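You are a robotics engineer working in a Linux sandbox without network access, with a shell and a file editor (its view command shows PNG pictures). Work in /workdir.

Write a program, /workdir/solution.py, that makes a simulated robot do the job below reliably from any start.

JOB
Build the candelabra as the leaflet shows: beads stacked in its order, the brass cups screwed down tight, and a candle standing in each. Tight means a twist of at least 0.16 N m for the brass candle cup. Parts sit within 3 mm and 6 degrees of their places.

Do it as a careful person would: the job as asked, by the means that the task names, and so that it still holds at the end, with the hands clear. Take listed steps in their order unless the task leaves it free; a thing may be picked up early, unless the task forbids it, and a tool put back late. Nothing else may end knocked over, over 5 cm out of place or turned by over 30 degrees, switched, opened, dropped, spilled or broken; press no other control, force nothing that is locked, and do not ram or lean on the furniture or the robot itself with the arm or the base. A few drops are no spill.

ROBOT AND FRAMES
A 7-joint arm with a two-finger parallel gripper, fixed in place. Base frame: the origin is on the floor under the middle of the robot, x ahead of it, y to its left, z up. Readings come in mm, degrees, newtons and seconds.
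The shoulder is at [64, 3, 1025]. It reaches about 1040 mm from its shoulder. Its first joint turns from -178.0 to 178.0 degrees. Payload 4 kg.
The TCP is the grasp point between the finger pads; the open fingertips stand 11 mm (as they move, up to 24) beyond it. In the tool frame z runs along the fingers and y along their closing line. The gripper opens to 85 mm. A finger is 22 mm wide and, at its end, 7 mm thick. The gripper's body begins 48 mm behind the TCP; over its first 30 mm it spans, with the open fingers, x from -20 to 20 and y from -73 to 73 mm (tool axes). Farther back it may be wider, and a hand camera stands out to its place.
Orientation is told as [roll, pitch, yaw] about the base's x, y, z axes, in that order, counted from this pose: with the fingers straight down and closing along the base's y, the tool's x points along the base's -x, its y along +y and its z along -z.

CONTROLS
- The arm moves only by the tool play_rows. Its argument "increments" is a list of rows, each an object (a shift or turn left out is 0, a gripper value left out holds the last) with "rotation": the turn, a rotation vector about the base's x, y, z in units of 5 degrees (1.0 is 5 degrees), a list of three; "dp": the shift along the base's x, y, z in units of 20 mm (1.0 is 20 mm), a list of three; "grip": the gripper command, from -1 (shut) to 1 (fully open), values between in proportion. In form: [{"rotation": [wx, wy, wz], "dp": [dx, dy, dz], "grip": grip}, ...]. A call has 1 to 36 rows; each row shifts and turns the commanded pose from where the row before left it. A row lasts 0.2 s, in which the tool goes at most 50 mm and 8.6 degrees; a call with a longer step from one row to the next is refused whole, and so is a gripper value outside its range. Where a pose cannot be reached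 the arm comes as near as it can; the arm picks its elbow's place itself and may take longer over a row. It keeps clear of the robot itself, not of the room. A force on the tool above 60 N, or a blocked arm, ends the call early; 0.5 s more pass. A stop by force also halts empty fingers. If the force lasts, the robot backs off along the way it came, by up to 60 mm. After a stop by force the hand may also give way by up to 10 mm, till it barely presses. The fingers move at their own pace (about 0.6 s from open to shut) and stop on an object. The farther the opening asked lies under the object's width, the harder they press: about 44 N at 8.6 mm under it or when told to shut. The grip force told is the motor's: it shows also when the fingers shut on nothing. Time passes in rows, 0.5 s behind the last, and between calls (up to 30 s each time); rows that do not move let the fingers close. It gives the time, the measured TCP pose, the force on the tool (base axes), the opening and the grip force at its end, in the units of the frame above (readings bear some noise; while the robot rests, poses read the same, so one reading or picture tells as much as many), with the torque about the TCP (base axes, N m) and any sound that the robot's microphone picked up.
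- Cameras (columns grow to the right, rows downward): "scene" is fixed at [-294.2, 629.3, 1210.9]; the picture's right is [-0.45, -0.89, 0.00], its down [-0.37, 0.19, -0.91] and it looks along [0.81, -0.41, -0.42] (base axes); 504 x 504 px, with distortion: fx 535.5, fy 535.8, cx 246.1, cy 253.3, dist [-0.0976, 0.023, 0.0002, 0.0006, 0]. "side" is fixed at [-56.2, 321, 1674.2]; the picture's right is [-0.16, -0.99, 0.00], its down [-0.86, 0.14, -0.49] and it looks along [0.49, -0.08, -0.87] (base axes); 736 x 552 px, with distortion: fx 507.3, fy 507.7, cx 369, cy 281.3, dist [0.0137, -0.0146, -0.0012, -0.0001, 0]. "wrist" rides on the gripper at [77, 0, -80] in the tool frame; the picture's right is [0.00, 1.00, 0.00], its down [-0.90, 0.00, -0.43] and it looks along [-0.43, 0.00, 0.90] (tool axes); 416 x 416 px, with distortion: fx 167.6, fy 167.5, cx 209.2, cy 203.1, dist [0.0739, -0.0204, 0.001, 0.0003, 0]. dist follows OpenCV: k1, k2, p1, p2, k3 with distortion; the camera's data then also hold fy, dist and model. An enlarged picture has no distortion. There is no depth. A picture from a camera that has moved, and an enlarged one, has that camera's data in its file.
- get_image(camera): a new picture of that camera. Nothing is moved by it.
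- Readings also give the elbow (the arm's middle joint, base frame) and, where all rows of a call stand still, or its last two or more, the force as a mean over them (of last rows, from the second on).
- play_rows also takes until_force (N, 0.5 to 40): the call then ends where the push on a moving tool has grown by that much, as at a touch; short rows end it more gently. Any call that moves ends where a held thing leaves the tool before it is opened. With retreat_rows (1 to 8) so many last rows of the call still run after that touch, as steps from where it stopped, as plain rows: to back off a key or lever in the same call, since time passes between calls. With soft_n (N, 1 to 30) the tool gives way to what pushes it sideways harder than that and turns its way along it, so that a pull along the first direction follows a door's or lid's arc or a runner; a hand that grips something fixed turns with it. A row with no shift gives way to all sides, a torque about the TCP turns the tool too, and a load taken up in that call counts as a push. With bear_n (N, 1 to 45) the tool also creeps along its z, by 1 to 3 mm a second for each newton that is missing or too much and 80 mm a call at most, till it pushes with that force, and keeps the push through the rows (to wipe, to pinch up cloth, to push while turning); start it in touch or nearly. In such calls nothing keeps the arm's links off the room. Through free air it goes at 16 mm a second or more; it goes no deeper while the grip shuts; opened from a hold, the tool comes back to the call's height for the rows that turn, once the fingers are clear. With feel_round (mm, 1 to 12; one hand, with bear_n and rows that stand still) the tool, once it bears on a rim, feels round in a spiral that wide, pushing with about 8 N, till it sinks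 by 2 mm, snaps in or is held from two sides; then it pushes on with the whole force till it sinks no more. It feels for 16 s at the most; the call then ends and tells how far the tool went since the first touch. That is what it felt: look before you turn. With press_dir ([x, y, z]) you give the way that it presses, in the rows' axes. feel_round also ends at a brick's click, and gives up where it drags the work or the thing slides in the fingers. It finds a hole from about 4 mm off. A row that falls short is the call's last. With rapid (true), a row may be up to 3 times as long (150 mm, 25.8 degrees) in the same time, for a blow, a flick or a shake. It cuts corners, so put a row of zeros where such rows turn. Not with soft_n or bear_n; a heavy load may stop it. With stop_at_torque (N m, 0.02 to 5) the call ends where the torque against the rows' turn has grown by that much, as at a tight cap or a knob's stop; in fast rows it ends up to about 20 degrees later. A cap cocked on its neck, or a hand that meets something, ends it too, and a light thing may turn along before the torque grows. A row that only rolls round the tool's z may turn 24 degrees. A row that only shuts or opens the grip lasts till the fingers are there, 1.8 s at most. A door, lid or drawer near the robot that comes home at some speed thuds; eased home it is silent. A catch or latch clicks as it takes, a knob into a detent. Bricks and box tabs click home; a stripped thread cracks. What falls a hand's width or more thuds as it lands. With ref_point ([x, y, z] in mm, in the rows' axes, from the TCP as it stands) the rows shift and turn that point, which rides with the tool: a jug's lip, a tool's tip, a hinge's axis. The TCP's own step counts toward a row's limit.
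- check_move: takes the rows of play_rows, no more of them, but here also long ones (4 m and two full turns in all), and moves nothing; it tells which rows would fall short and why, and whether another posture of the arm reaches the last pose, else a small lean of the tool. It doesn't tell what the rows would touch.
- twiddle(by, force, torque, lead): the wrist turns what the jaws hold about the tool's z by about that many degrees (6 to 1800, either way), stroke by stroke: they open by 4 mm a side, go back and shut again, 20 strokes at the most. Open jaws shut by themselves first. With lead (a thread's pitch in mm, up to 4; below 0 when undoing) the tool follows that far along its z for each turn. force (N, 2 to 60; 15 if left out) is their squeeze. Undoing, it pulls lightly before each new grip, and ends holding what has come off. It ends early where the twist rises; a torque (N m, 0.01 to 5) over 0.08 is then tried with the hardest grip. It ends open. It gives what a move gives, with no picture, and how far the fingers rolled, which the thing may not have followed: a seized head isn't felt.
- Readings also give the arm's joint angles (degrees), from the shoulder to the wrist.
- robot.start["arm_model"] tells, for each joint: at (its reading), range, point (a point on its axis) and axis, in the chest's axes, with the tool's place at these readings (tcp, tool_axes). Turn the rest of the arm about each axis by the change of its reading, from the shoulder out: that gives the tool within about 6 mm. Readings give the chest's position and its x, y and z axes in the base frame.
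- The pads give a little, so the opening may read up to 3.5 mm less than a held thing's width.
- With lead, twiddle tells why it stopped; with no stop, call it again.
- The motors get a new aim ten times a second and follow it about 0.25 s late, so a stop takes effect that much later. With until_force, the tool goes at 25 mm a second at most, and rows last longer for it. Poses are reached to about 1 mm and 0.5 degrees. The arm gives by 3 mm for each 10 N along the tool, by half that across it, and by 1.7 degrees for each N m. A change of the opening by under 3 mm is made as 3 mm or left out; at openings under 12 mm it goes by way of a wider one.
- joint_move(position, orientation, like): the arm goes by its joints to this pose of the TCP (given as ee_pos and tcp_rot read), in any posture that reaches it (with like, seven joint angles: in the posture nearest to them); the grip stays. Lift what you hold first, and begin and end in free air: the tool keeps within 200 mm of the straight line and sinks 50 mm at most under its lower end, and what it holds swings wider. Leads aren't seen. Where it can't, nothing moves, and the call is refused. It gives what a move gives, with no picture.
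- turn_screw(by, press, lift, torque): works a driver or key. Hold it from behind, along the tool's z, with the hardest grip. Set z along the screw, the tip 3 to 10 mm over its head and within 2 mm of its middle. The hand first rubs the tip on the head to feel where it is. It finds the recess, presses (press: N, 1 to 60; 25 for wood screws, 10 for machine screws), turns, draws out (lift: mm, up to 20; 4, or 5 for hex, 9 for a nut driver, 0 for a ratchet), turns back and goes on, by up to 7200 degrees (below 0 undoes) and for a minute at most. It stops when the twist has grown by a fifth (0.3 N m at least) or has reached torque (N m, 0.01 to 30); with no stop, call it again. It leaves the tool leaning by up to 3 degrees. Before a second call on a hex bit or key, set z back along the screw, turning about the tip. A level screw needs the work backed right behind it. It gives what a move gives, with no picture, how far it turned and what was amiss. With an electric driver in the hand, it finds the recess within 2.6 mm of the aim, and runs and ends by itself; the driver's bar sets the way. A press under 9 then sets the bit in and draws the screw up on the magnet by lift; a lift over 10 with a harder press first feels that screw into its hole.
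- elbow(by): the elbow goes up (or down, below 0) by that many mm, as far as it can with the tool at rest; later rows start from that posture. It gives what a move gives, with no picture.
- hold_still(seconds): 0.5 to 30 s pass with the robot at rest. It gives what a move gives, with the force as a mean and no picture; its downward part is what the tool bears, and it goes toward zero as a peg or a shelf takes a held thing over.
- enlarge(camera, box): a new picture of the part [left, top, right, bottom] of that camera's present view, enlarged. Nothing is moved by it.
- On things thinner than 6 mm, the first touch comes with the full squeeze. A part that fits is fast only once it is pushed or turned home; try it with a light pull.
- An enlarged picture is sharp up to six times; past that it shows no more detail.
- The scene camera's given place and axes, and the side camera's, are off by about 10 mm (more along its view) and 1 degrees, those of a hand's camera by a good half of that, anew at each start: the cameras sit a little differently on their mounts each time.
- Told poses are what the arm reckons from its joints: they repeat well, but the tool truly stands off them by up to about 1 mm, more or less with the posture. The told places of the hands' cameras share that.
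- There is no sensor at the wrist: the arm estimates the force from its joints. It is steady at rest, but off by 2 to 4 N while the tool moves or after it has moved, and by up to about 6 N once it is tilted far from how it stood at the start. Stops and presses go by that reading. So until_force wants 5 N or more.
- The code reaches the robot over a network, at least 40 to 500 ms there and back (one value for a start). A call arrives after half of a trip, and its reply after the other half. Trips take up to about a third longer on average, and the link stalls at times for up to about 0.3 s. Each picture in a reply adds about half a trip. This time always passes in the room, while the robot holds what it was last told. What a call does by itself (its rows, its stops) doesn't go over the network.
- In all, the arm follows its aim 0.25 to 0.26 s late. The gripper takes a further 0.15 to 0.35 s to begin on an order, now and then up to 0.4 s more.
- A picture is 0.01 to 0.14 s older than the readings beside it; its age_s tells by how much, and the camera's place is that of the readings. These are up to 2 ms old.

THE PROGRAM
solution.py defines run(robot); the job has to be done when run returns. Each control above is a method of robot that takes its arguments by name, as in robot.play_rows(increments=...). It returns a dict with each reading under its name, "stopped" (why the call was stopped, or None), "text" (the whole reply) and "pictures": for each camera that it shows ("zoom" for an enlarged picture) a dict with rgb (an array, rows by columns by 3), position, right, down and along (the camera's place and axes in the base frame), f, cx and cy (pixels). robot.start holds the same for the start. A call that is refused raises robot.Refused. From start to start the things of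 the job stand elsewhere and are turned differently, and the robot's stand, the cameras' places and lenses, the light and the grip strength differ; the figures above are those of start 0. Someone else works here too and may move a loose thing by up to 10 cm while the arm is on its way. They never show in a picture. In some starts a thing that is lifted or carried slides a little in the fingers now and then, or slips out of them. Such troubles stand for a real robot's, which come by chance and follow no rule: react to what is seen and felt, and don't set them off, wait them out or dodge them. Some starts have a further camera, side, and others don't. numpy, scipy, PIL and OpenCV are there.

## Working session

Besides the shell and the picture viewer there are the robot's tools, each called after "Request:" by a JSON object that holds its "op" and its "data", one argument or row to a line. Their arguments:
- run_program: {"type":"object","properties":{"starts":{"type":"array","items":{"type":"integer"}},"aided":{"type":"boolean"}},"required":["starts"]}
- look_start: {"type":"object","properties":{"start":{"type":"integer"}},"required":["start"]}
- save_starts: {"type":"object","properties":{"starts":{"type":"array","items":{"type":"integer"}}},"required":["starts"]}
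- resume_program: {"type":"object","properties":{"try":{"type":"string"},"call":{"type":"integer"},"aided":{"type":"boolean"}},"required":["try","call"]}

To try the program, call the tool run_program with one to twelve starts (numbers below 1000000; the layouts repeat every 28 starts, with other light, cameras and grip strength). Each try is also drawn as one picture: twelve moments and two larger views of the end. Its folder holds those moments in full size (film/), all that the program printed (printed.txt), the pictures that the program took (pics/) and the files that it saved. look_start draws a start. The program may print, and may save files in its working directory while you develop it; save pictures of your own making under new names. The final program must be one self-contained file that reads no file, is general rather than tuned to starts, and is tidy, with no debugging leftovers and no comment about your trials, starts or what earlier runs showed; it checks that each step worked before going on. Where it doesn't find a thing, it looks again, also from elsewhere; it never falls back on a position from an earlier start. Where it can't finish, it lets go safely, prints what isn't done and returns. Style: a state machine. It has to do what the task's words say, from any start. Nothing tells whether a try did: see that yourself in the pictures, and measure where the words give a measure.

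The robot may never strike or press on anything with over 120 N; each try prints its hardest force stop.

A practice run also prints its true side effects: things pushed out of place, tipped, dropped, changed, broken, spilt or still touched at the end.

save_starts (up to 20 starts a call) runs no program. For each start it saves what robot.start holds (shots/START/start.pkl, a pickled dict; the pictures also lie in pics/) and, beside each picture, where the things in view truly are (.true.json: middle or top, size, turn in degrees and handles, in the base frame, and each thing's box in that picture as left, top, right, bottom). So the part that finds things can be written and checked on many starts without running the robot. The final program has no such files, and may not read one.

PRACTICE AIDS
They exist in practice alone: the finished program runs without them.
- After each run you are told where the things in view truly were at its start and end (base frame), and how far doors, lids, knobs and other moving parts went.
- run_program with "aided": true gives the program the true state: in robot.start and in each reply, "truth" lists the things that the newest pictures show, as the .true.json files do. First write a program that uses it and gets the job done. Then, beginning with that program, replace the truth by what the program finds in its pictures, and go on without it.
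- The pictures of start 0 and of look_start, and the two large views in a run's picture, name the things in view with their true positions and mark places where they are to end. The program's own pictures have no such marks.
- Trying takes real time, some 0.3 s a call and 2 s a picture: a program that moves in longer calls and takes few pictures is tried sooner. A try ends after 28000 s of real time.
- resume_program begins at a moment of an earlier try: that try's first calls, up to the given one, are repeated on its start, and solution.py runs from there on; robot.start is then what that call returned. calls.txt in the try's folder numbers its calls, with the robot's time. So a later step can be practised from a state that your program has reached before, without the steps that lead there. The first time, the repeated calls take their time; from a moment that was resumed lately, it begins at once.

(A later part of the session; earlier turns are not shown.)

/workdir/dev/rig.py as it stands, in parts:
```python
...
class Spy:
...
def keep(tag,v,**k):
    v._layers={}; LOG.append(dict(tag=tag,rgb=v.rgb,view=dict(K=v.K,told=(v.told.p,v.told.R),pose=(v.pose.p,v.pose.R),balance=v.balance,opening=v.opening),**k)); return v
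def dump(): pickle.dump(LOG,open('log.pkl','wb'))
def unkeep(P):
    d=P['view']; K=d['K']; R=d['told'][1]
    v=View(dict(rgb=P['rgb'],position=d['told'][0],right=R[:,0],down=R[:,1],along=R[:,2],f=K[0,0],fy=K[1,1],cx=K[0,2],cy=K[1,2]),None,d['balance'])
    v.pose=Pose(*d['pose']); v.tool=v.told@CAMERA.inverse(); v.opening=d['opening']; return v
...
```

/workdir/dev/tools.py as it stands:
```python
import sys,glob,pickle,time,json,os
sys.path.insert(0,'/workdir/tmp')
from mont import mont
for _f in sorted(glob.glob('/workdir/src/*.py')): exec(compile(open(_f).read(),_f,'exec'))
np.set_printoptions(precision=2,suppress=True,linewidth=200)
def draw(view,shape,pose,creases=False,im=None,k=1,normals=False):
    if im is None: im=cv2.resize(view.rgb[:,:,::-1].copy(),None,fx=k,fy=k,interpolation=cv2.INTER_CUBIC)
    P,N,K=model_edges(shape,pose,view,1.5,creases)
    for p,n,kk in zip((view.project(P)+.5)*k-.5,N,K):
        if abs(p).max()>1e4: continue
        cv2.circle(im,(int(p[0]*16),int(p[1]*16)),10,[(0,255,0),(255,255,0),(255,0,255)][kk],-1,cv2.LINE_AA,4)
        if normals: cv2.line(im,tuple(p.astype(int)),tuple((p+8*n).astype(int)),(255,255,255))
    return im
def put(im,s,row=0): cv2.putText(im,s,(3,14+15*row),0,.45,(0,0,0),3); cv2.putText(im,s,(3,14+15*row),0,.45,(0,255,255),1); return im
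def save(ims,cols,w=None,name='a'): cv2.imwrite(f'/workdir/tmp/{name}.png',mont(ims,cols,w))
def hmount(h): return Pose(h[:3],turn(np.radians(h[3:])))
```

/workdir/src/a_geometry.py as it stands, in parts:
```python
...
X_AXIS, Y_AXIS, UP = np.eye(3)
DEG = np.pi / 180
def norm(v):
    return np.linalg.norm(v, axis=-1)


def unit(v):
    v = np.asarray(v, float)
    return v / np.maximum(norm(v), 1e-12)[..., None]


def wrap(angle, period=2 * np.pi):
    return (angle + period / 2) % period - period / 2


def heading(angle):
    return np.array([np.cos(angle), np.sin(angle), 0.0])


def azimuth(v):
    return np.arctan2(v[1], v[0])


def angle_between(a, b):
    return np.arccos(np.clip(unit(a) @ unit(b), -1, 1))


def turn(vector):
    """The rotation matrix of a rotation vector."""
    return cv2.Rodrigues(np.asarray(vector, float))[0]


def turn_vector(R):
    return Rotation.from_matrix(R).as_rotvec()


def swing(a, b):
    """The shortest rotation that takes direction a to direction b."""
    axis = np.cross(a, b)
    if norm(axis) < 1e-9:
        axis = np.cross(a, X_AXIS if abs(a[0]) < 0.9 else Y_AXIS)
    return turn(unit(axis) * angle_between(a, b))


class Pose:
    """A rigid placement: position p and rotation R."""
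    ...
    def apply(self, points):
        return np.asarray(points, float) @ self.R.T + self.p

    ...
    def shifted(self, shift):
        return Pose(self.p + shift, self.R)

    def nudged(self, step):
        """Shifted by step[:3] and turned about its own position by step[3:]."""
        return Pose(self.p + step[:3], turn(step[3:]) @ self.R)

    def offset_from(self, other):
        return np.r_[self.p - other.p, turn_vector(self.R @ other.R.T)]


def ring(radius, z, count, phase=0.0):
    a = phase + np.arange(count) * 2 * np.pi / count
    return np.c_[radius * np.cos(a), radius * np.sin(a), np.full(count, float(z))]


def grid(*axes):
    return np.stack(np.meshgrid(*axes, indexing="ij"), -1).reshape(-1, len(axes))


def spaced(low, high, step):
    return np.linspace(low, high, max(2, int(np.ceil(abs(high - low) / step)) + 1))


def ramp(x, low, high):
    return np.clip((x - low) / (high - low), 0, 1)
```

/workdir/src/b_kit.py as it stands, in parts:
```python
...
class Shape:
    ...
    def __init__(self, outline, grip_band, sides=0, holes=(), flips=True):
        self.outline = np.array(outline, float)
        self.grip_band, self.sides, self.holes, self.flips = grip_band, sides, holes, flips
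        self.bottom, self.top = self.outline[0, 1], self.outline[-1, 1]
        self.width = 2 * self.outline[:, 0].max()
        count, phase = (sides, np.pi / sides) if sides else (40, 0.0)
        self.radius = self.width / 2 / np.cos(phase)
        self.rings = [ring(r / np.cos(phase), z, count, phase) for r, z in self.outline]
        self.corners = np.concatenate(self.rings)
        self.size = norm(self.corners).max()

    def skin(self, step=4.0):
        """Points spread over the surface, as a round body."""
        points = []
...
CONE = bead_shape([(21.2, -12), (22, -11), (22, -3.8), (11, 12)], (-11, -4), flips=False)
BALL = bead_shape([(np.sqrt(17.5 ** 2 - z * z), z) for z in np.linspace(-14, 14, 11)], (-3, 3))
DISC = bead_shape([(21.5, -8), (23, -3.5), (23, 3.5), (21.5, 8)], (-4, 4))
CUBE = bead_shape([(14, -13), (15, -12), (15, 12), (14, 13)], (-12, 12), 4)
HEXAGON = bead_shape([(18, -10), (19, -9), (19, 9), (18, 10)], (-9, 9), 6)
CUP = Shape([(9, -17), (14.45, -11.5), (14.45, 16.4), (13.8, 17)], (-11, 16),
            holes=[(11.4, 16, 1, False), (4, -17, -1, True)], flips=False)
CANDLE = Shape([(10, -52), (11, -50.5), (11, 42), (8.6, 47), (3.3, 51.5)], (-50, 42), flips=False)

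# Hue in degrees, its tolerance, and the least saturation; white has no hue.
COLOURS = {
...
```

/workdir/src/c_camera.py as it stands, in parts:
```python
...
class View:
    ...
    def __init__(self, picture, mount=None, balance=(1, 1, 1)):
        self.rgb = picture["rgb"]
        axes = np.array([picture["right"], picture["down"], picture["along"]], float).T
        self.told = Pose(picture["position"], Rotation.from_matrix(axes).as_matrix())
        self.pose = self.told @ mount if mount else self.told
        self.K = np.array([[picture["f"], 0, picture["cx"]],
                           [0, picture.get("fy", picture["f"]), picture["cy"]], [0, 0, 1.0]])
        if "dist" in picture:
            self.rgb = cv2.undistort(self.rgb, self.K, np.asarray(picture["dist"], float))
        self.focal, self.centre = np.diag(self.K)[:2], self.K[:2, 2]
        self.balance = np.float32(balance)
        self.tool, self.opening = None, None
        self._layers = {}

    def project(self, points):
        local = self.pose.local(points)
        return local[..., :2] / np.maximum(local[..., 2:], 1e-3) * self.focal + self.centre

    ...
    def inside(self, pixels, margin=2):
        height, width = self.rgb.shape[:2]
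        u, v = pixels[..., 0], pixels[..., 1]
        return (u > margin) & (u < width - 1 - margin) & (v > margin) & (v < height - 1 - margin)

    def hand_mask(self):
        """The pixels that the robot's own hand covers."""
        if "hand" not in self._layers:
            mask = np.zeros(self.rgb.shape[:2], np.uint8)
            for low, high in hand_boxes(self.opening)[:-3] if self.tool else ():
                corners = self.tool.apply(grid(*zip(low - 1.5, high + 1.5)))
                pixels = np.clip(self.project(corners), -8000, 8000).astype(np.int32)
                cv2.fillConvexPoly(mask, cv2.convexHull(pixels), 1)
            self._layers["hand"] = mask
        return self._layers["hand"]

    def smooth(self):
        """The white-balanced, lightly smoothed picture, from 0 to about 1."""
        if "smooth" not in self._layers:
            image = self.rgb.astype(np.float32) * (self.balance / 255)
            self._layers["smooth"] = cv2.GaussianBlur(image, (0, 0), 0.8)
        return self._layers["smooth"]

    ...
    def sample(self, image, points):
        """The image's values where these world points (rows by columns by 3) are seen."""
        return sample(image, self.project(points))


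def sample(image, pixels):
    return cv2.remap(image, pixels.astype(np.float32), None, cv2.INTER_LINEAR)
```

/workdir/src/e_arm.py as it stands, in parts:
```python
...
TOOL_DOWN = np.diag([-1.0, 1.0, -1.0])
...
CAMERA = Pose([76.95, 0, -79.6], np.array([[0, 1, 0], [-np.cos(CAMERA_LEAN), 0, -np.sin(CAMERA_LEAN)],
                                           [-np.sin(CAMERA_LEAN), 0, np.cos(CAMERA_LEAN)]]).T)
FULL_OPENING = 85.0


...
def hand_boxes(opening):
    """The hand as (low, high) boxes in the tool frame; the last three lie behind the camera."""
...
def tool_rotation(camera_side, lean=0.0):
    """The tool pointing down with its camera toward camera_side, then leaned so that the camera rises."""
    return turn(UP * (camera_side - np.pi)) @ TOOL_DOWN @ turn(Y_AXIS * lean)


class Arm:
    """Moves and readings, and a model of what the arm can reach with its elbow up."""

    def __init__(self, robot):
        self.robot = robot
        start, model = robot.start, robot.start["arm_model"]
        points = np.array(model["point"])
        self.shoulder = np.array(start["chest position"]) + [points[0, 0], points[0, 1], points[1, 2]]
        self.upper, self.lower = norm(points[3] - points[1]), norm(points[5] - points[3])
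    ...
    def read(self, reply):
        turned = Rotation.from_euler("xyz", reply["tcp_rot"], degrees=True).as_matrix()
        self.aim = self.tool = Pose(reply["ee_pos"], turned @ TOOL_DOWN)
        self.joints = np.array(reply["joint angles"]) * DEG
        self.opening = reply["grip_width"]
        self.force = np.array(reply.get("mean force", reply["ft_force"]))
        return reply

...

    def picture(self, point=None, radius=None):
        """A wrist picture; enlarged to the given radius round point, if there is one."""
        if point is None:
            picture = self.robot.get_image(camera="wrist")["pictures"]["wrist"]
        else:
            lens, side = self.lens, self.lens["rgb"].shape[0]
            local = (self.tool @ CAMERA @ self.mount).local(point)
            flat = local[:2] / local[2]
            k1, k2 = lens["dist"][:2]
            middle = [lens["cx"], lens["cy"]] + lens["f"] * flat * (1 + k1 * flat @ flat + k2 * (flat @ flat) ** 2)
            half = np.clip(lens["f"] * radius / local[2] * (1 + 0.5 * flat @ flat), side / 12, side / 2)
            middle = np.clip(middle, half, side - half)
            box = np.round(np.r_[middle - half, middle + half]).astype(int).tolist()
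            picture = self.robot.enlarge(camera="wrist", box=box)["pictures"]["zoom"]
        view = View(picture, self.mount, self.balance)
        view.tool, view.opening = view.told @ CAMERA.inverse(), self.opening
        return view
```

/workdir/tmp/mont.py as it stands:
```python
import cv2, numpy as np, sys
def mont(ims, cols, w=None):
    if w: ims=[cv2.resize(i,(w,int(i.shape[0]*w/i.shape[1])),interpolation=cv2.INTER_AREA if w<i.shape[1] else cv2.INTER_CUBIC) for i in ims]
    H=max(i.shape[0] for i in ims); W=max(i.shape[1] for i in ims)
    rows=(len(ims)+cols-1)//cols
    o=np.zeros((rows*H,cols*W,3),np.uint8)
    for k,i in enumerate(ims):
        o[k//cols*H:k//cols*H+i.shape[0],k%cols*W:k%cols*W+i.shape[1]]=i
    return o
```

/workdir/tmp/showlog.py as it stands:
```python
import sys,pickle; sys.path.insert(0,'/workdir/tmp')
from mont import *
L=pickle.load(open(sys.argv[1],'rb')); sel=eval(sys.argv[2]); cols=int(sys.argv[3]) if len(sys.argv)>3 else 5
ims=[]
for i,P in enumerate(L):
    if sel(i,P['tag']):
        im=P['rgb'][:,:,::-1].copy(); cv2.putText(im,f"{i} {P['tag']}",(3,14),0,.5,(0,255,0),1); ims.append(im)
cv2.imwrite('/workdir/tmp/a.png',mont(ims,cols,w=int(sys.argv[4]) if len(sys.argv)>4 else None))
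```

View /workdir/tmp/a.png

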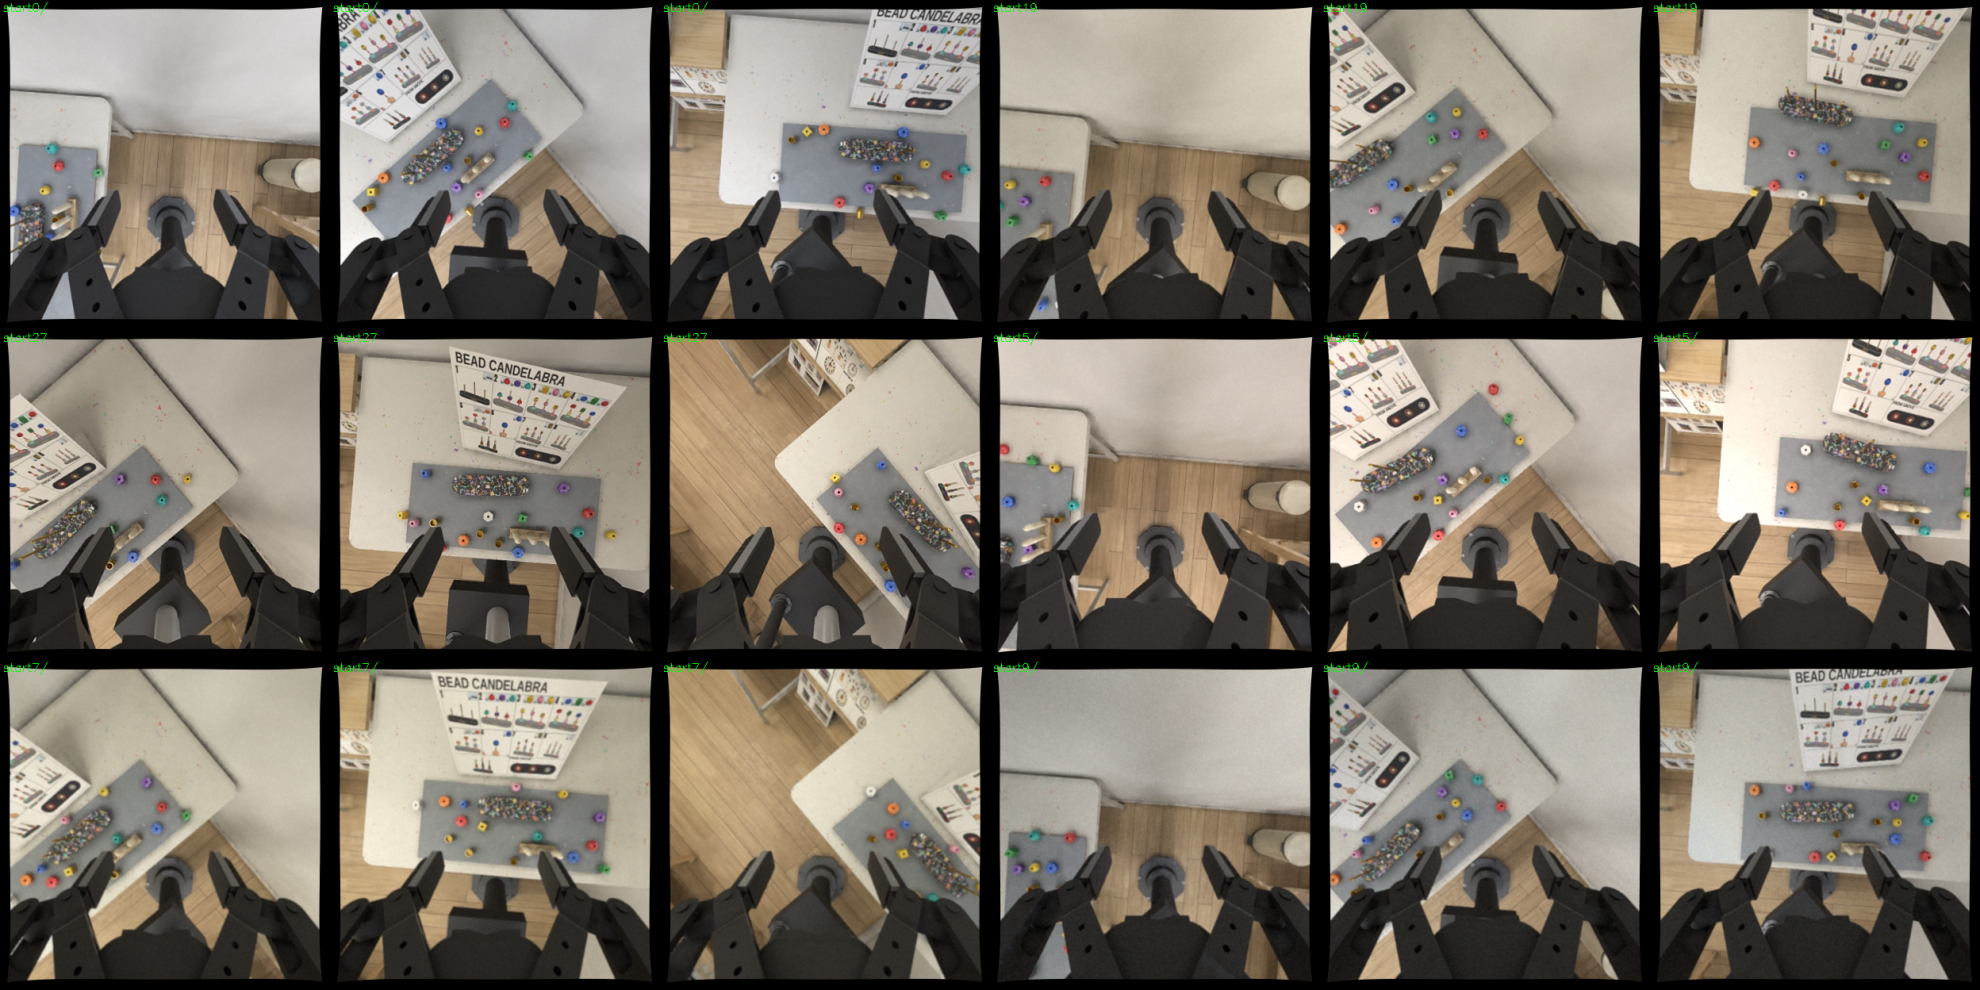

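```bash
cd /workdir; cat > src/f_charts.py <<'E'

# ----------------------------------------------------------------------------- charts of the table

class Chart:
    """A square grid in the xy plane of a pose, on which pictures are laid."""

    def __init__(self, pose, half, step):
        self.pose, self.half, self.step = pose, half, step
        ticks = np.arange(-half, half + step / 2, step)
        x, y = np.meshgrid(ticks, ticks)
        self.points = pose.apply(np.dstack([x, y, np.zeros_like(x)]))

    def point(self, cells):
        flat = np.asarray(cells, float) * self.step - self.half
        return self.pose.apply(np.concatenate([flat, np.zeros_like(flat[..., :1])], -1))

    def blend(self, views, feature):
        """The mean of feature(view) over the views that see each cell, and their number."""
        total, count = 0.0, 0.0
        for view in views:
            pixels = view.project(self.points)
            seen = view.sees(pixels)
            total, count = total + seen * sample(feature(view), pixels), count + seen
        return np.float32(total / np.maximum(count, 1)), count

    def best_rectangle(self, image, size, band, yaws):
        """The pose and the contrast of the rectangle that stands out most from a band round it."""
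        reach = int((norm(size) / 2 + 1.5 * band) / self.step)
        x, y = np.meshgrid(*[np.arange(-reach, reach + 1) * self.step] * 2)
        best = None
        for yaw in yaws:
            along, across = x * np.cos(yaw) + y * np.sin(yaw), y * np.cos(yaw) - x * np.sin(yaw)
            beyond = np.maximum(abs(along) - size[0] / 2, abs(across) - size[1] / 2)
            inner = ramp(beyond, self.step / 2, -self.step / 2)
            outer = ramp(beyond, band + self.step / 2, band - self.step / 2) - inner
            kernel = np.float32(inner / inner.sum() - outer / outer.sum())
            _, score, _, cell = cv2.minMaxLoc(cv2.filter2D(image, -1, kernel, borderType=cv2.BORDER_CONSTANT))
            if best is None or score > best[1]:
                best = Pose(self.point(cell), self.pose.R @ turn(UP * yaw)), score
        return best


def white_balance(views):
    """The gains that make the bright, plain surfaces in these pictures grey."""
    pixels = np.concatenate([view.rgb[::4, ::4].reshape(-1, 3) for view in views]).astype(float)
    brightest = pixels.max(1)
    plain = (pixels.min(1) > 0.72 * brightest) & (brightest < 250) & (brightest > np.percentile(brightest, 65))
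    white = np.median(pixels[plain], 0)
    return white.mean() / white


def shade(view):
    """Each pixel's brightness as a share of the picture's white."""
    grey = view.smooth().mean(-1)
    return grey / np.percentile(grey[::4, ::4], 93)


def speckle(view):
    """High on the base's dark terrazzo."""
    grey = shade(view)
    mean = cv2.GaussianBlur(grey, (0, 0), 2.5)
    grain = cv2.GaussianBlur(norm(view.smooth() - cv2.GaussianBlur(view.smooth(), (0, 0), 1.5)), (0, 0), 1.5)
    return np.float32(ramp(grain / (mean + 0.05), 0.02, 0.08) * ramp(mean, 0.65, 0.5) * ramp(mean, 0.1, 0.2))


def matness(view):
    """High on the blue-grey mat."""
    grey, rgb = shade(view), view.smooth() + 0.01
    blueness = rgb[..., 2] / rgb[..., 0]
    return np.float32(ramp(grey, 0.88, 0.72) * ramp(grey, 0.18, 0.3) * ramp(blueness, 0.88, 1.0))


def colourfulness(view):
    rgb = view.smooth()
    chroma = rgb.max(-1) - rgb.min(-1)
    return cv2.GaussianBlur(chroma, (0, 0), 2) - cv2.GaussianBlur(chroma, (0, 0), 6)


def clutter_height(views, centre):
    """The height at which the coloured things in different pictures fall on each other."""
    def agreement(z):
        chart = Chart(Pose([centre[0], centre[1], z]), 1000, 10)
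        layers = [chart.blend([view], features.get)[0] for view in views]
        return sum(np.sum(a * b) for a, b in itertools.combinations(layers, 2))

    features = {view: colourfulness(view) for view in views}
    return max(np.arange(centre[2] - 450, centre[2] - 100, 8), key=agreement)
E
python - <<'E'
s=open('/workdir/src/c_camera.py').read()
s=s.replace('''    def hand_mask(self):''','''    def sees(self, pixels):
        """Which of these pixels (rows by columns by 2) lie in the picture and beside the hand."""
        return self.inside(pixels, 8) & (sample(self.hand_mask(), pixels) == 0)

    def hand_mask(self):''')
s=s.replace("self.rgb = cv2.undistort(self.rgb, self.K, np.asarray(picture[\"dist\"], float))","""maps = cv2.initUndistortRectifyMap(self.K, np.asarray(picture["dist"], float), None, self.K,
                                               self.rgb.shape[1::-1], cv2.CV_32FC1)
            self.rgb = cv2.remap(self.rgb, *maps, cv2.INTER_CUBIC, borderMode=cv2.BORDER_REPLICATE)""")
open('/workdir/src/c_camera.py','w').write(s)
E
cat >> dev/rig.py <<'E'
def truth(s):
    T={}
    for f in glob.glob(f'/workdir/shots/{s%28}/pics/*.true.json'):
        for t in json.load(open(f))['things']: T[(t['name'],tuple(t['centre']))]=t
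    return list(T.values())
E
cat > dev/t5.py <<'E'
from rig import *
ims=[]
for f in sorted(glob.glob('/workdir/runs/017_*/log.pkl')):
    s=int(f.split('start')[1].split('/')[0]); V=[unkeep(P) for P in pickle.load(open(f,'rb'))]
    t=time.time(); b=white_balance(V)
    for v in V: v.balance=np.float32(b)
    z=clutter_height(V,np.array([360,0,1025])); t1=time.time()-t
    ch=Chart(Pose([500,0,z-15]),800,6); m,_=ch.blend(V,matness)
    mat,ms=ch.best_rectangle(m,(750,350),25,np.arange(0,180,3)*DEG)
    c2=Chart(Pose(mat.p+[0,0,32]),520,4); sp,_=c2.blend(V,speckle)
    base,bs=c2.best_rectangle(sp,(290,80),20,np.arange(0,180,5)*DEG)
    T=[t for t in truth(s) if 'base' in t['name']][0]
    print(s,b,z,mat.p,azimuth(mat.R[:,0])/DEG,round(ms,2),base.p[:2]-T['centre'][:2],wrap(azimuth(base.R[:,0])/DEG-T['yaw'],180),round(bs,2),t1,time.time()-t)
    ims+=[cv2.cvtColor((x*255).astype(np.uint8),cv2.COLOR_GRAY2BGR) for x in (m,sp)]
save(ims,6,300)
E
cd dev; python t5.py; python -c "
import pickle;m=pickle.load(open('/workdir/shots/7/start.pkl','rb'))['arm_model'];print(m['range'])"
```

```text
0 [0.99 1.   1.01] 751 [570. 220. 736.] 135.0 0.55 [  5. -12.] -1.0 0.6 0.22757506370544434 0.5495312213897705
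19 [0.95 0.99 1.07] 767 [474. 382. 752.] 135.0 0.57 [ -5. -35.] 1.0 0.62 0.2160804271697998 0.5317583084106445
27 [0.94 0.99 1.08] 767 [516.  40. 752.] 90.0 0.62 [ -3. -16.] 1.0 0.58 0.24613571166992188 0.5848245620727539
5 [0.94 1.   1.07] 759 [582. 298. 744.] 135.0 0.51 [3. 7.] 4.000000000000014 0.57 0.2306816577911377 0.5649008750915527
7 [0.95 0.98 1.08] 767 [570.   4. 752.] 90.0 0.6 [ -5. -11.] 0.0 0.57 0.21806097030639648 0.5429799556732178
9 [0.97 0.99 1.04] 751 [486. 304. 736.] 135.0 0.64 [ 14. -12.] 0.0 0.52 0.22547674179077148 0.5489990711212158
[[-175.0, 175.0], [-126.0, 126.0], [-175.0, 175.0], [2.0, 145.0], [-175.0, 175.0], [-117.0, 117.0], [-175.0, 175.0]]
```

View /workdir/tmp/a.png

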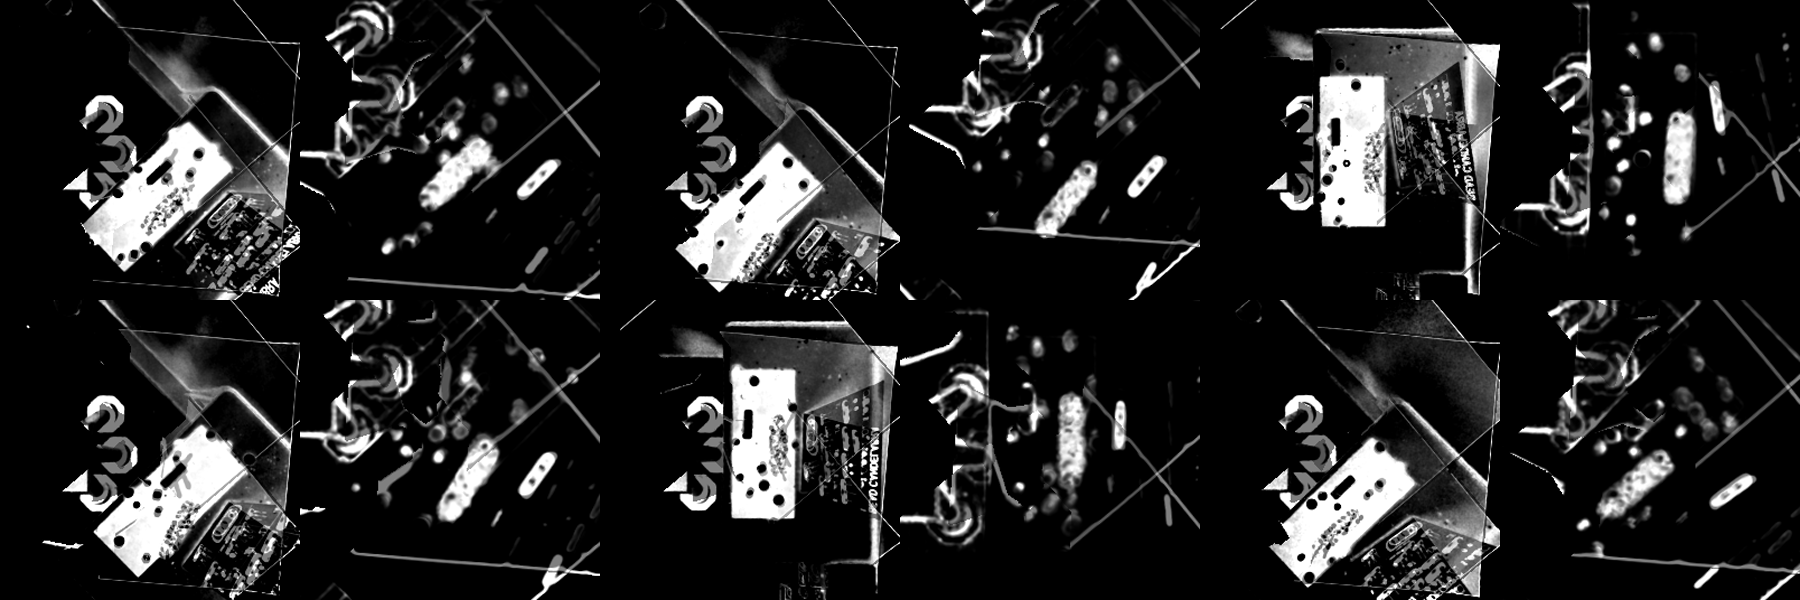

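```bash
cd /workdir; python - <<'E'
s=open('src/e_arm.py').read()
head=s[:s.index('class Arm:')]
body='''class Trouble(Exception):
    """A step did not go as planned."""


class Arm:
    """Moves and readings, and a model of what the arm can reach with its elbow up."""

    def __init__(self, robot):
        self.robot = robot
        start, model = robot.start, robot.start["arm_model"]
        points = np.array(model["point"])
        self.shoulder = np.array(start["chest position"]) + [points[0, 0], points[0, 1], points[1, 2]]
        self.upper, self.lower = norm(points[3] - points[1]), norm(points[5] - points[3])
        self.hand = norm(model["tcp"] - points[5])
        self.lens = start["pictures"]["wrist"]
        self.mount, self.balance = Pose(), np.ones(3)
        self.read(start)

    def read(self, reply):
        """Take over a reply's readings; aim is the commanded pose, tool the measured one."""
        turned = Rotation.from_euler("xyz", reply["tcp_rot"], degrees=True).as_matrix()
        self.aim = self.tool = Pose(reply["ee_pos"], turned @ TOOL_DOWN)
        self.joints = np.array(reply["joint angles"]) * DEG
        self.opening = reply["grip_width"]
        return reply

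    def posture(self, tool):
        """The joint angles for this pose, or None where the wrist is out of reach."""
        wrist = tool.p - self.hand * tool.axis - self.shoulder
        span = norm(wrist)
        if not 270 < span < self.upper + self.lower - 8:
            return None
        elbow = np.arccos((span ** 2 - self.upper ** 2 - self.lower ** 2) / (2 * self.upper * self.lower))
        lift = np.arctan2(norm(wrist[:2]), wrist[2]) - np.arctan2(
            self.lower * np.sin(elbow), self.upper + self.lower * np.cos(elbow))
        M = (turn(UP * azimuth(wrist)) @ turn(Y_AXIS * (lift + elbow))).T @ tool.R
        return np.array([azimuth(wrist), lift, 0, elbow, -np.arctan2(M[1, 2], M[0, 2]),
                         np.arccos(np.clip(M[2, 2], -1, 1)), -np.arctan2(-M[2, 1], M[2, 0])])

    def reaches(self, tool, roll=142 * DEG):
        q = self.posture(tool)
        return (q is not None and q[1] > -12 * DEG and abs(q[4]) < 90 * DEG
                and 15 * DEG < q[5] < 110 * DEG and abs(q[6]) < roll)

    def within_reach(self, tool):
        """This pose, leaned toward or away from the robot as little as it takes; None if that is no help."""
        hinge = np.cross(unit((tool.p - self.shoulder) * [1, 1, 0]), UP)
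        for degrees in sorted(range(-40, 41), key=abs):
            leaned = Pose(tool.p, turn(hinge * degrees * DEG) @ tool.R)
            if self.reaches(leaned, np.pi):
                return leaned
        return None

    def coordinates(self, tool, roll=0.0):
        """Position, lean (two values) and a spin that doesn't wrap within the last joint's range."""
        lean = swing(-UP, tool.axis)
        facing = azimuth(tool.p - self.shoulder - self.hand * tool.axis) + roll
        return np.r_[tool.p, turn_vector(lean)[:2], facing + wrap(azimuth(lean.T @ tool.R[:, 0]) - facing)]

    def leg(self, a, b):
        """The poses from coordinates a to b, or None where one is out of reach."""
        count = int(max(norm(b[:3] - a[:3]) / 42, (norm(b[3:5] - a[3:5]) + abs(b[5] - a[5])) / (8 * DEG))) + 1
        poses = [self.within_reach(Pose(c[:3], turn([c[3], c[4], 0]) @ tool_rotation(c[5])))
                 for c in np.linspace(a, b, count + 1)[1:]]
        return poses if all(poses) else None

    def route(self, goal, room):
        """The lowest way to goal (up, across, down) on which room(pose), the clearance, is enough."""
        a, b = self.coordinates(self.aim, self.joints[6]), self.coordinates(goal)
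        tight = min(room(self.aim), room(goal), 4.0) - 1.5
        wanted = 22.0 if norm(b[:3] - a[:3]) > 40 or norm(b[3:] - a[3:]) > 20 * DEG else tight
        best, best_room = None, tight
        for height in min(a[2], b[2]) + np.arange(0, 400, 25):
            over_a, over_b = (np.r_[c[:2], max(c[2], height), c[3:]] for c in (a, b))
            rise = self.leg(a, over_a) if height > a[2] else []
            sink = self.leg(over_b, b) if height > b[2] else []
            across = self.leg(over_a, over_b)
            if None in (rise, across, sink):
                continue
            least = min(map(room, (rise or [self.aim])[-1:] + across))
            if least > best_room and all(room(pose) > tight for pose in rise + sink):
                best, best_room = rise + rise[-1:] + across + across[-1:] * bool(sink) + sink, least
                if least >= wanted:
                    break
        if best is None:
            raise Trouble("no free way")
        return best

    def play(self, poses, opening=None, step=45.0, **options):
        """Go through these poses; returns why a stop ended the move early, or None."""
        path = [self.aim]
        for pose in poses:
            offset, start = pose.offset_from(path[-1]), path[-1]
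            count = int(max(norm(offset[:3]) / step, norm(offset[3:]) / (8.3 * DEG))) + 1
            path += [start.nudged(offset * (k + 1) / count) for k in range(count)]
        for first in range(1, len(path), 36):
            chunk = [self.aim] + path[first:first + 36]
            offsets = [b.offset_from(a) for a, b in zip(chunk, chunk[1:])]
            rows = [{"dp": (o[:3] / 20).tolist(), "rotation": (o[3:] / (5 * DEG)).tolist()} for o in offsets]
            if opening is not None:
                rows[0]["grip"] = float(np.clip(2 * opening / FULL_OPENING - 1, -1, 1))
            reply = self.read(self.robot.play_rows(increments=rows, **options))
            if reply["stopped"]:
                return reply["stopped"]
            if any(key.startswith("out of reach") for key in reply):
                return FELL_SHORT
            miss = self.tool.offset_from(chunk[-1])
            self.aim = chunk[-1].nudged(0.25 * miss) if norm(miss[:3]) < 2.5 else chunk[-1]
        return None

    def move(self, pose, opening=None, step=25.0):
        """A straight move that has to run to its end."""
        stop = self.play([pose], opening, step)
        if stop:
            raise Trouble(stop)

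    def touch(self, pose, force, step=4.0):
        """A straight move that ends at a touch; tells whether it did."""
        stop = self.play([pose], step=step, until_force=force)
        if stop and "force" not in stop:
            raise Trouble(stop)
        return stop is not None

    def travel(self, goal, room, opening=None):
        for _ in range(3):
            self.raise_elbow(35 * DEG)
            stop = self.play(self.route(goal, room), opening)
            if stop is None:
                return
            if stop != FELL_SHORT:
                break
            self.raise_elbow(0.0)
        raise Trouble(stop)

    def raise_elbow(self, slack):
        """Bring the elbow back on top once it has drifted aside by more than slack."""
        if abs(self.joints[2] * np.sin(self.joints[3])) > slack:
            self.read(self.robot.elbow(by=250))

    def jump(self, goal):
        """Go to goal by the joints, in the usual posture; tells whether that was possible."""
        angles = Rotation.from_matrix(goal.R @ TOOL_DOWN).as_euler("xyz", degrees=True)
        try:
            self.read(self.robot.joint_move(position=goal.p.tolist(), orientation=angles.tolist(),
                                            like=(self.posture(goal) / DEG).tolist()))
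        except self.robot.Refused:
            return False
        return norm(self.tool.p - goal.p) < 10

    def jaws(self, opening):
        self.play([self.aim], opening)

'''
tail=s[s.index('    def picture(self'):]
head=head.replace("FULL_OPENING = 85.0","FULL_OPENING = 85.0\nFELL_SHORT = \"the move fell short\"")
open('src/e_arm.py','w').write(head+body+tail)
E
cat > src/g_world.py <<'E'

# ----------------------------------------------------------------------------- what stands on the table

@dataclass(eq=False)
class Part:
    name: str
    shape: Shape
    colour: str
    pose: Pose = None       # where it was last seen; None while it is held or lost
    placed: bool = False


def slab(size, depth, step=5.0):
    """Points on the top and the sides of a block whose top is centred on the origin."""
    points = grid(spaced(-size[0] / 2, size[0] / 2, step), spaced(-size[1] / 2, size[1] / 2, step),
                  spaced(-depth, 0, step))
    return points[(points[:, 2] == 0) | (abs(points[:, :2]) == np.array(size) / 2).any(1)]


def on_base(points, margin=0.0):
    """Which of these points (in the base's own frame) lie within its rounded outline."""
    straight = (BASE_SIZE[0] - BASE_SIZE[1]) / 2
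    return np.hypot(np.maximum(abs(points[..., 0]) - straight, 0), points[..., 1]) < BASE_SIZE[1] / 2 + margin


class World:
    """The poses of the things (each that of its top's middle, parts apart); the mat's y points away."""

    def __init__(self):
        self.mat = self.base = self.rack = None
        self.leaflet = None       # a pose in its face and the corners of its extent in that pose
        self.parts = [Part(f"{colour} {name}", BEADS[name], colour) for _, colour, name in THREADING]
        self.parts += [Part("cup", CUP, "brass") for _ in RODS] + [Part("candle", CANDLE, "wax") for _ in RODS]

    def tip(self, rod):
        return self.base @ Pose([RODS[rod][0], 0, RODS[rod][1]])

    def floor(self, points, margin=0.0):
        """The height of the mat or the table under these points."""
        over_mat = (abs(self.mat.local(points)[..., :2]) < np.array(MAT_SIZE) / 2 + margin).all(-1)
        return self.mat.p[2] - MAT_THICKNESS * ~over_mat

    def obstacles(self, without=None):
        clouds = [part.pose.apply(part.shape.skin) for part in self.parts if part.pose and part is not without]
        if self.base:
            block = grid(spaced(-155, 155, 5), spaced(-40, 40, 5), [0, -8, -16, -24])
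            block = block[on_base(block, 1.5) & ((block[:, 2] == 0) | ~on_base(block, -4))]
            clouds += [self.base.apply(block)] + [self.tip(rod).apply(ring(4, -depth, 5)) for rod in RODS
                                                  for depth in spaced(0, RODS[rod][1], 4)]
        if self.rack:
            clouds.append(self.rack.apply(slab(RACK_SIZE, RACK_HEIGHT)))
        if self.leaflet:
            face, low, high = self.leaflet
            clouds.append(face.apply(grid(spaced(low[0], high[0], 10), spaced(low[1], high[1], 10), [0])))
        return np.concatenate(clouds + [np.zeros((0, 3))])


class Room:
    """Tells how far the hand, with what it holds, stays from everything else."""

    def __init__(self, world, without=None):
        self.world, self.points = world, world.obstacles(without)

    def clearance(self, tool, opening, load=None):
        """load is the held part's corners in the tool frame."""
        boxes = hand_boxes(opening) + ([] if load is None else [(load.min(0), load.max(0))])
        low, high = np.array(boxes).transpose(1, 0, 2)
        corners = tool.apply(np.where(BOX_CORNERS[:, None], high, low).reshape(-1, 3))
        least = min(self.headroom(tool, opening) + 4, TABLE_REACH - abs(self.world.mat.local(corners)[:, 0]).max())
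        near = self.points[((self.points > corners.min(0) - 30) & (self.points < corners.max(0) + 30)).all(1)]
        local = tool.local(near)[:, None]
        return min(least, 30.0, norm(np.maximum(np.maximum(low - local, local - high), 0)).min(initial=30.0))

    def headroom(self, tool, opening):
        """How far the hand stays above the mat and the table."""
        low, high = np.array(hand_boxes(opening)).transpose(1, 0, 2)
        corners = tool.apply(np.where(BOX_CORNERS[:, None], high, low).reshape(-1, 3))
        return (corners[:, 2] - self.world.floor(corners, 4.0)).min()
E
python - <<'E'
s=open('/workdir/src/b_kit.py').read()
s=s.replace('''        self.size = norm(self.corners).max()

    def skin(self, step=4.0):''','''        self.size = norm(self.corners).max()
        self.skin = self.surface(4.0)

    def surface(self, step):''')
s=s.replace('''# Hue in degrees''','''BEADS = {"cone": CONE, "ball": BALL, "disc": DISC, "cube": CUBE, "hexagon": HEXAGON}

# Each rod's place along the base and its height.
RODS = {"short": (-100.0, 75.0), "medium": (100.0, 93.0), "tall": (0.0, 125.0)}

# The leaflet's steps 2 to 6.
THREADING = [
    ("short", "teal", "cone"), ("tall", "purple", "hexagon"), ("medium", "red", "cone"),
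    ("short", "yellow", "ball"), ("tall", "pink", "ball"), ("medium", "yellow", "cube"),
    ("short", "red", "disc"), ("tall", "green", "cube"), ("medium", "blue", "disc"),
    ("tall", "orange", "disc"), ("medium", "white", "hexagon"),
    ("tall", "blue", "ball"),
]

BASE_SIZE, BASE_HEIGHT = (310.0, 80.0), 32.0
MAT_SIZE, MAT_THICKNESS = (800.0, 340.0), 10.0
RACK_SIZE, RACK_HEIGHT, RACK_PITCH = (150.0, 36.0), 20.0, 55.0
TABLE_REACH = 610.0     # the hand keeps within this of the mat's middle, along the mat

# Hue in degrees''')
open('/workdir/src/b_kit.py','w').write(s)
s=open('/workdir/src/a_geometry.py').read()
s=s.replace('''def ramp(''','''BOX_CORNERS = grid(*[[False, True]] * 3)


def ramp(''')
open('/workdir/src/a_geometry.py','w').write(s)
E
cat > solution.py <<'E'
import sys; sys.path.insert(0,'/workdir/dev')
from rig import *
def run(robot):
    A=Arm(Spy(robot))
    try: main(A)
    finally: dump()
def aimed(R,point,distance):
    cam=Pose([0,0,0],R)@CAMERA
    return Pose(point-distance*cam.R@unit([0,-.12,1])-cam.p,R)
def main(A):
    W=World()
    A.move(Pose([*A.tool.p[:2],max(A.tool.p[2],1090)],A.tool.R))
    V=[]
    for az in (50,5,-40):
        g=Pose(A.shoulder+500*heading(az*DEG)+[0,0,190],tool_rotation(az*DEG,25*DEG))
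        if not A.jump(g): print('NO JUMP')
        V.append(keep('over',A.picture()))
    A.balance=white_balance(V)
    for v in V: v.balance=np.float32(A.balance)
    z=clutter_height(V,A.shoulder)
    ch=Chart(Pose([500,0,z-12]),800,6)
    mat,ms=ch.best_rectangle(ch.blend(V,matness)[0],MAT_SIZE,25,np.arange(0,180,3)*DEG)
    if mat.R[:,1]@(mat.p-A.shoulder)<0: mat=mat@Pose(R=turn(UP*np.pi))
    W.mat=mat; R=Room(W); room=lambda t:R.clearance(t,85)
    S=[]
    for u in (360,120,-120,-360):
        c=mat.apply([u,0,0]); g=A.within_reach(aimed(tool_rotation(azimuth(mat.R[:,1]),22*DEG),c,400))
        A.travel(g,room)
        keep('full',A.picture()); S.append(keep('near',A.picture(c,255)))
    c2=Chart(mat.shifted([0,0,32]),520,4)
    base,bs=c2.best_rectangle(c2.blend(S,speckle)[0],(290,80),20,np.arange(0,180,4)*DEG); W.base=base
    W.leaflet=(mat@Pose([0,MAT_SIZE[1]/2+70,0],turn(X_AXIS*70*DEG)),[-400,0],[400,300])
    R=Room(W); out=azimuth(base.p-A.shoulder); C=[]
    for spin in range(-135,136,45):
        for tilt in [np.zeros(3)]+[a*DEG*heading(out+b*DEG) for a in (20,38) for b in range(0,360,45)]:
            Rt=turn(tilt)@tool_rotation(out+spin*DEG)
            for d in (250,290,330):
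                g=aimed(Rt,base.p,d)
                if angle_between((g@CAMERA).p-base.p,base.axis)<42*DEG and A.reaches(g) and g.p[2]>base.p[2]+150 and room(g)>=28: C.append((g,spin)); break
    P=[min(C,key=lambda c:angle_between((c[0]@CAMERA).p-base.p,UP))]
    def info(Q):
        M=np.array([q[0].R for q in Q]); M=M-M.mean(0); return np.linalg.slogdet(np.einsum('nij,nik->jk',M,M)+.02*np.eye(3))[1]
    while len(P)<6: P.append(max((c for c in C if c not in P),key=lambda c:info(P+[c])))
    print(len(C),info(P),[(s,g.axis) for g,s in P])
    for g,s in sorted(P,key=lambda c:c[1]):
        A.travel(g,room); keep('cal',A.picture(base.p+[0,0,15],175))
E
```

```text
(no output)
```

Request:
{"op": "run_program", "data": {
  "starts": [19],
  "aided": true
}}

```text
start 19: the program ran to its end; ended at 56 s after 33 calls; force stops 0; side effects: none; picture: runs/018_start19/film.png
truly, at the start (base frame, mm): candelabra base middle [539.0, 589.0, 825.0], turned 129.0 degrees; teal cone bead middle [757.0, 303.0, 761.0], turned 20.0 degrees; yellow ball bead middle [786.0, 194.0, 763.0], turned 22.0 degrees; red disc bead middle [196.0, 449.0, 757.0], turned -7.0 degrees; purple hexagon bead middle [694.0, 194.0, 759.0], turned 6.0 degrees; pink ball bead middle [344.0, 505.0, 763.0], turned 8.0 degrees; green cube bead middle [660.0, 286.0, 762.0], turned -57.0 degrees; orange disc bead middle [247.0, 643.0, 757.0], turned -62.0 degrees; blue ball bead middle [308.0, 407.0, 763.0], turned 5.0 degrees; red cone bead middle [707.0, 78.0, 761.0], turned 96.0 degrees; yellow cube bead middle [113.0, 480.0, 755.0], turned 140.0 degrees; blue disc bead middle [457.0, 438.0, 757.0], turned -138.0 degrees; white hexagon bead middle [269.0, 346.0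, 756.0], turned -59.0 degrees; candle middle [472.0, 276.0, 805.0], turned -45.0 degrees; candle middle [511.0, 237.0, 805.0], turned -45.0 degrees; candle middle [550.0, 198.0, 805.0], turned -45.0 degrees
truly, at the end (base frame, mm): candelabra base middle [539.0, 589.0, 825.0], turned 129.0 degrees; teal cone bead middle [757.0, 303.0, 761.0], turned 20.0 degrees; yellow ball bead middle [786.0, 194.0, 763.0], turned 22.0 degrees; red disc bead middle [196.0, 449.0, 757.0], turned -7.0 degrees; purple hexagon bead middle [694.0, 194.0, 759.0], turned 6.0 degrees; pink ball bead middle [344.0, 505.0, 763.0], turned 8.0 degrees; green cube bead middle [660.0, 286.0, 762.0], turned -57.0 degrees; orange disc bead middle [247.0, 643.0, 757.0], turned -62.0 degrees; blue ball bead middle [308.0, 407.0, 763.0], turned 5.0 degrees; red cone bead middle [707.0, 78.0, 761.0], turned 96.0 degrees; yellow cube bead middle [113.0, 480.0, 755.0], turned 140.0 degrees; blue disc bead middle [457.0, 438.0, 757.0], turned -138.0 degrees; white hexagon bead middle [269.0, 346.0, 756.0], turned -59.0 degrees; candle middle [472.0, 276.0, 805.0], turned -45.0 degrees; candle middle [511.0, 237.0, 805.0], turned -45.0 degrees; candle middle [550.0, 198.0, 805.0], turned -45.0 degrees
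0973490458728, 43.677871373829085, 1214.7], 'orientation': [0.0, 24.999999999999996, -174.99999999999997], 'like': [5.0, 8.122393017203608, 0.0, 72.00208242355568, -5.119858175756766e-16, 74.87552455924072, 8.658252960761307e-16]}
#6 joint_move t=16.0 p=[442.9, -319.9, 1214.5] r=[-0.1, 25.2, 140.0] F=[-1.2, -0.5, -2.5] M=[0.05, -0.17, 0.19] w=85.1 g=0.1 {} {'position': [443.022221559489, -321.2938048432696, 1214.7], 'orientation': [-1.2722218725854067e-14, 24.999999999999996, 140.0], 'like': [-39.99999999999999, 8.122393017203608, 0.0, 72.00208242355568, 4.982272935834462e-15, 74.87552455924073, -1.0084484358757213e-14]}
#8 play_rows t=21.1 p=[707.2, 56.0, 1051.1] r=[0.0, 21.7, -134.9] F=[-0.7, -1.1, -0.4] M=[0.26, 0.04, -0.01] w=85.1 g=0.1 {} {}
#11 play_rows t=24.1 p=[537.9, 226.5, 1051.8] r=[0.1, 21.8, -135.0] F=[-0.9, 0.2, -2.5] M=[-0.01, -0.11, 0.06] w=85.1 g=0.1 {} {}
#14 play_rows t=26.3 p=[367.7, 396.5, 1051.0] r=[0.3, 21.8, -135.0] F=[-0.4, -1.2, -1.9] M=[0.27, -0.04, 0.08] w=85.1 g=0.1 {} {}
#17 play_rows t=28.5 p=[199.0, 565.9, 1050.5] r=[0.3, 21.7, -135.1] F=[1.1, 0.9, 0.1] M=[-0.26, 0.24, 0.0] w=85.1 g=0.0 {} {}
30 3.3068038766591235 [(-45, array([ 0.34,  0.04, -0.94])), (135, array([ 0.34,  0.04, -0.94])), (0, array([-0.07,  0.61, -0.79])), (-135, array([-0.04,  0.34, -0.94])), (45, array([ 0.61,  0.07, -0.79])), (90, array([-0.07,  0.61, -0.79]))]
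#20 play_rows t=33.7 p=[525.0, 492.1, 964.7] r=[0.0, -20.0, 96.3] F=[-0.4, 0.1, 0.8] M=[-0.05, 0.12, 0.05] w=85.1 g=0.1 {} {}
#22 play_rows t=37.5 p=[464.1, 567.1, 976.1] r=[0.1, 20.1, -173.4] F=[-0.4, -1.2, -0.2] M=[0.2, 0.12, 0.19] w=85.1 g=0.0 {} {}
#24 play_rows t=40.5 p=[538.0, 464.2, 948.1] r=[-29.0, 25.8, -135.1] F=[-0.6, 1.6, -1.7] M=[-0.1, 0.17, -0.05] w=85.1 g=0.0 {} {}
#26 elbow t=42.9 p=[538.5, 463.7, 947.7] r=[-29.0, 25.8, -135.2] F=[-1.0, 1.0, -0.3] M=[-0.15, -0.01, -0.18] w=85.1 g=0.0 {'out of reach, approached as fa': 'row 1'} {'by': 250}
#27 play_rows t=46.9 p=[393.2, 575.5, 939.1] r=[38.2, 0.0, -83.4] F=[-0.2, -0.8, -0.1] M=[0.15, 0.09, 0.08] w=85.1 g=0.1 {} {}
#29 play_rows t=50.3 p=[516.7, 460.8, 947.9] r=[28.8, 25.9, -31.6] F=[0.0, -0.2, 0.9] M=[-0.19, 0.11, 0.04] w=85.1 g=0.1 {} {}
#31 elbow t=52.9 p=[517.0, 460.7, 947.2] r=[28.8, 25.8, -31.6] F=[0.2, 1.3, 0.7] M=[-0.31, 0.26, 0.08] w=85.1 g=0.1 {'out of reach, approached as fa': 'row 1'} {'by': 250}
#32 play_rows t=55.9 p=[434.4, 564.6, 964.9] r=[0.1, -20.0, 6.3] F=[-1.2, 1.1, -0.4] M=[-0.14, -0.04, -0.02] w=85.1 g=0.1 {} {}
```

```bash
cd /workdir; head -c 2500 runs/018_start19/printed.txt | cut -c1-150;  python tmp/showlog.py runs/018_start19/log.pkl "lambda i,t:t!='over'" 5 380
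```

```text
#1 play_rows t=1.1 p=[452.1, 81.0, 1090.1] r=[0.0, 0.0, -0.1] F=[-1.1, -0.3, -1.1] M=[0.17, -0.08, -0.01] w=85.1 g=0.0 {} {}
#2 joint_move t=9.3 p=[380.9, 383.2, 1214.5] r=[0.2, 24.8, -129.9] F=[-0.3, -0.9, -1.0] M=[0.17, -0.08, -0.06] w=85.1 g=0.1 {} {'position': [381.39380
#4 joint_move t=12.3 p=[557.9, 43.2, 1214.4] r=[0.0, 24.9, -175.1] F=[0.3, 1.6, -1.0] M=[-0.31, -0.06, -0.04] w=85.1 g=0.1 {} {'position': [558.097349
#6 joint_move t=16.0 p=[442.9, -319.9, 1214.5] r=[-0.1, 25.2, 140.0] F=[-1.2, -0.5, -2.5] M=[0.05, -0.17, 0.19] w=85.1 g=0.1 {} {'position': [443.0222
#8 play_rows t=21.1 p=[707.2, 56.0, 1051.1] r=[0.0, 21.7, -134.9] F=[-0.7, -1.1, -0.4] M=[0.26, 0.04, -0.01] w=85.1 g=0.1 {} {}
#11 play_rows t=24.1 p=[537.9, 226.5, 1051.8] r=[0.1, 21.8, -135.0] F=[-0.9, 0.2, -2.5] M=[-0.01, -0.11, 0.06] w=85.1 g=0.1 {} {}
#14 play_rows t=26.3 p=[367.7, 396.5, 1051.0] r=[0.3, 21.8, -135.0] F=[-0.4, -1.2, -1.9] M=[0.27, -0.04, 0.08] w=85.1 g=0.1 {} {}
#17 play_rows t=28.5 p=[199.0, 565.9, 1050.5] r=[0.3, 21.7, -135.1] F=[1.1, 0.9, 0.1] M=[-0.26, 0.24, 0.0] w=85.1 g=0.0 {} {}
30 3.3068038766591235 [(-45, array([ 0.34,  0.04, -0.94])), (135, array([ 0.34,  0.04, -0.94])), (0, array([-0.07,  0.61, -0.79])), (-135, array([-0.0
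#20 play_rows t=33.7 p=[525.0, 492.1, 964.7] r=[0.0, -20.0, 96.3] F=[-0.4, 0.1, 0.8] M=[-0.05, 0.12, 0.05] w=85.1 g=0.1 {} {}
#22 play_rows t=37.5 p=[464.1, 567.1, 976.1] r=[0.1, 20.1, -173.4] F=[-0.4, -1.2, -0.2] M=[0.2, 0.12, 0.19] w=85.1 g=0.0 {} {}
#24 play_rows t=40.5 p=[538.0, 464.2, 948.1] r=[-29.0, 25.8, -135.1] F=[-0.6, 1.6, -1.7] M=[-0.1, 0.17, -0.05] w=85.1 g=0.0 {} {}
#26 elbow t=42.9 p=[538.5, 463.7, 947.7] r=[-29.0, 25.8, -135.2] F=[-1.0, 1.0, -0.3]
```

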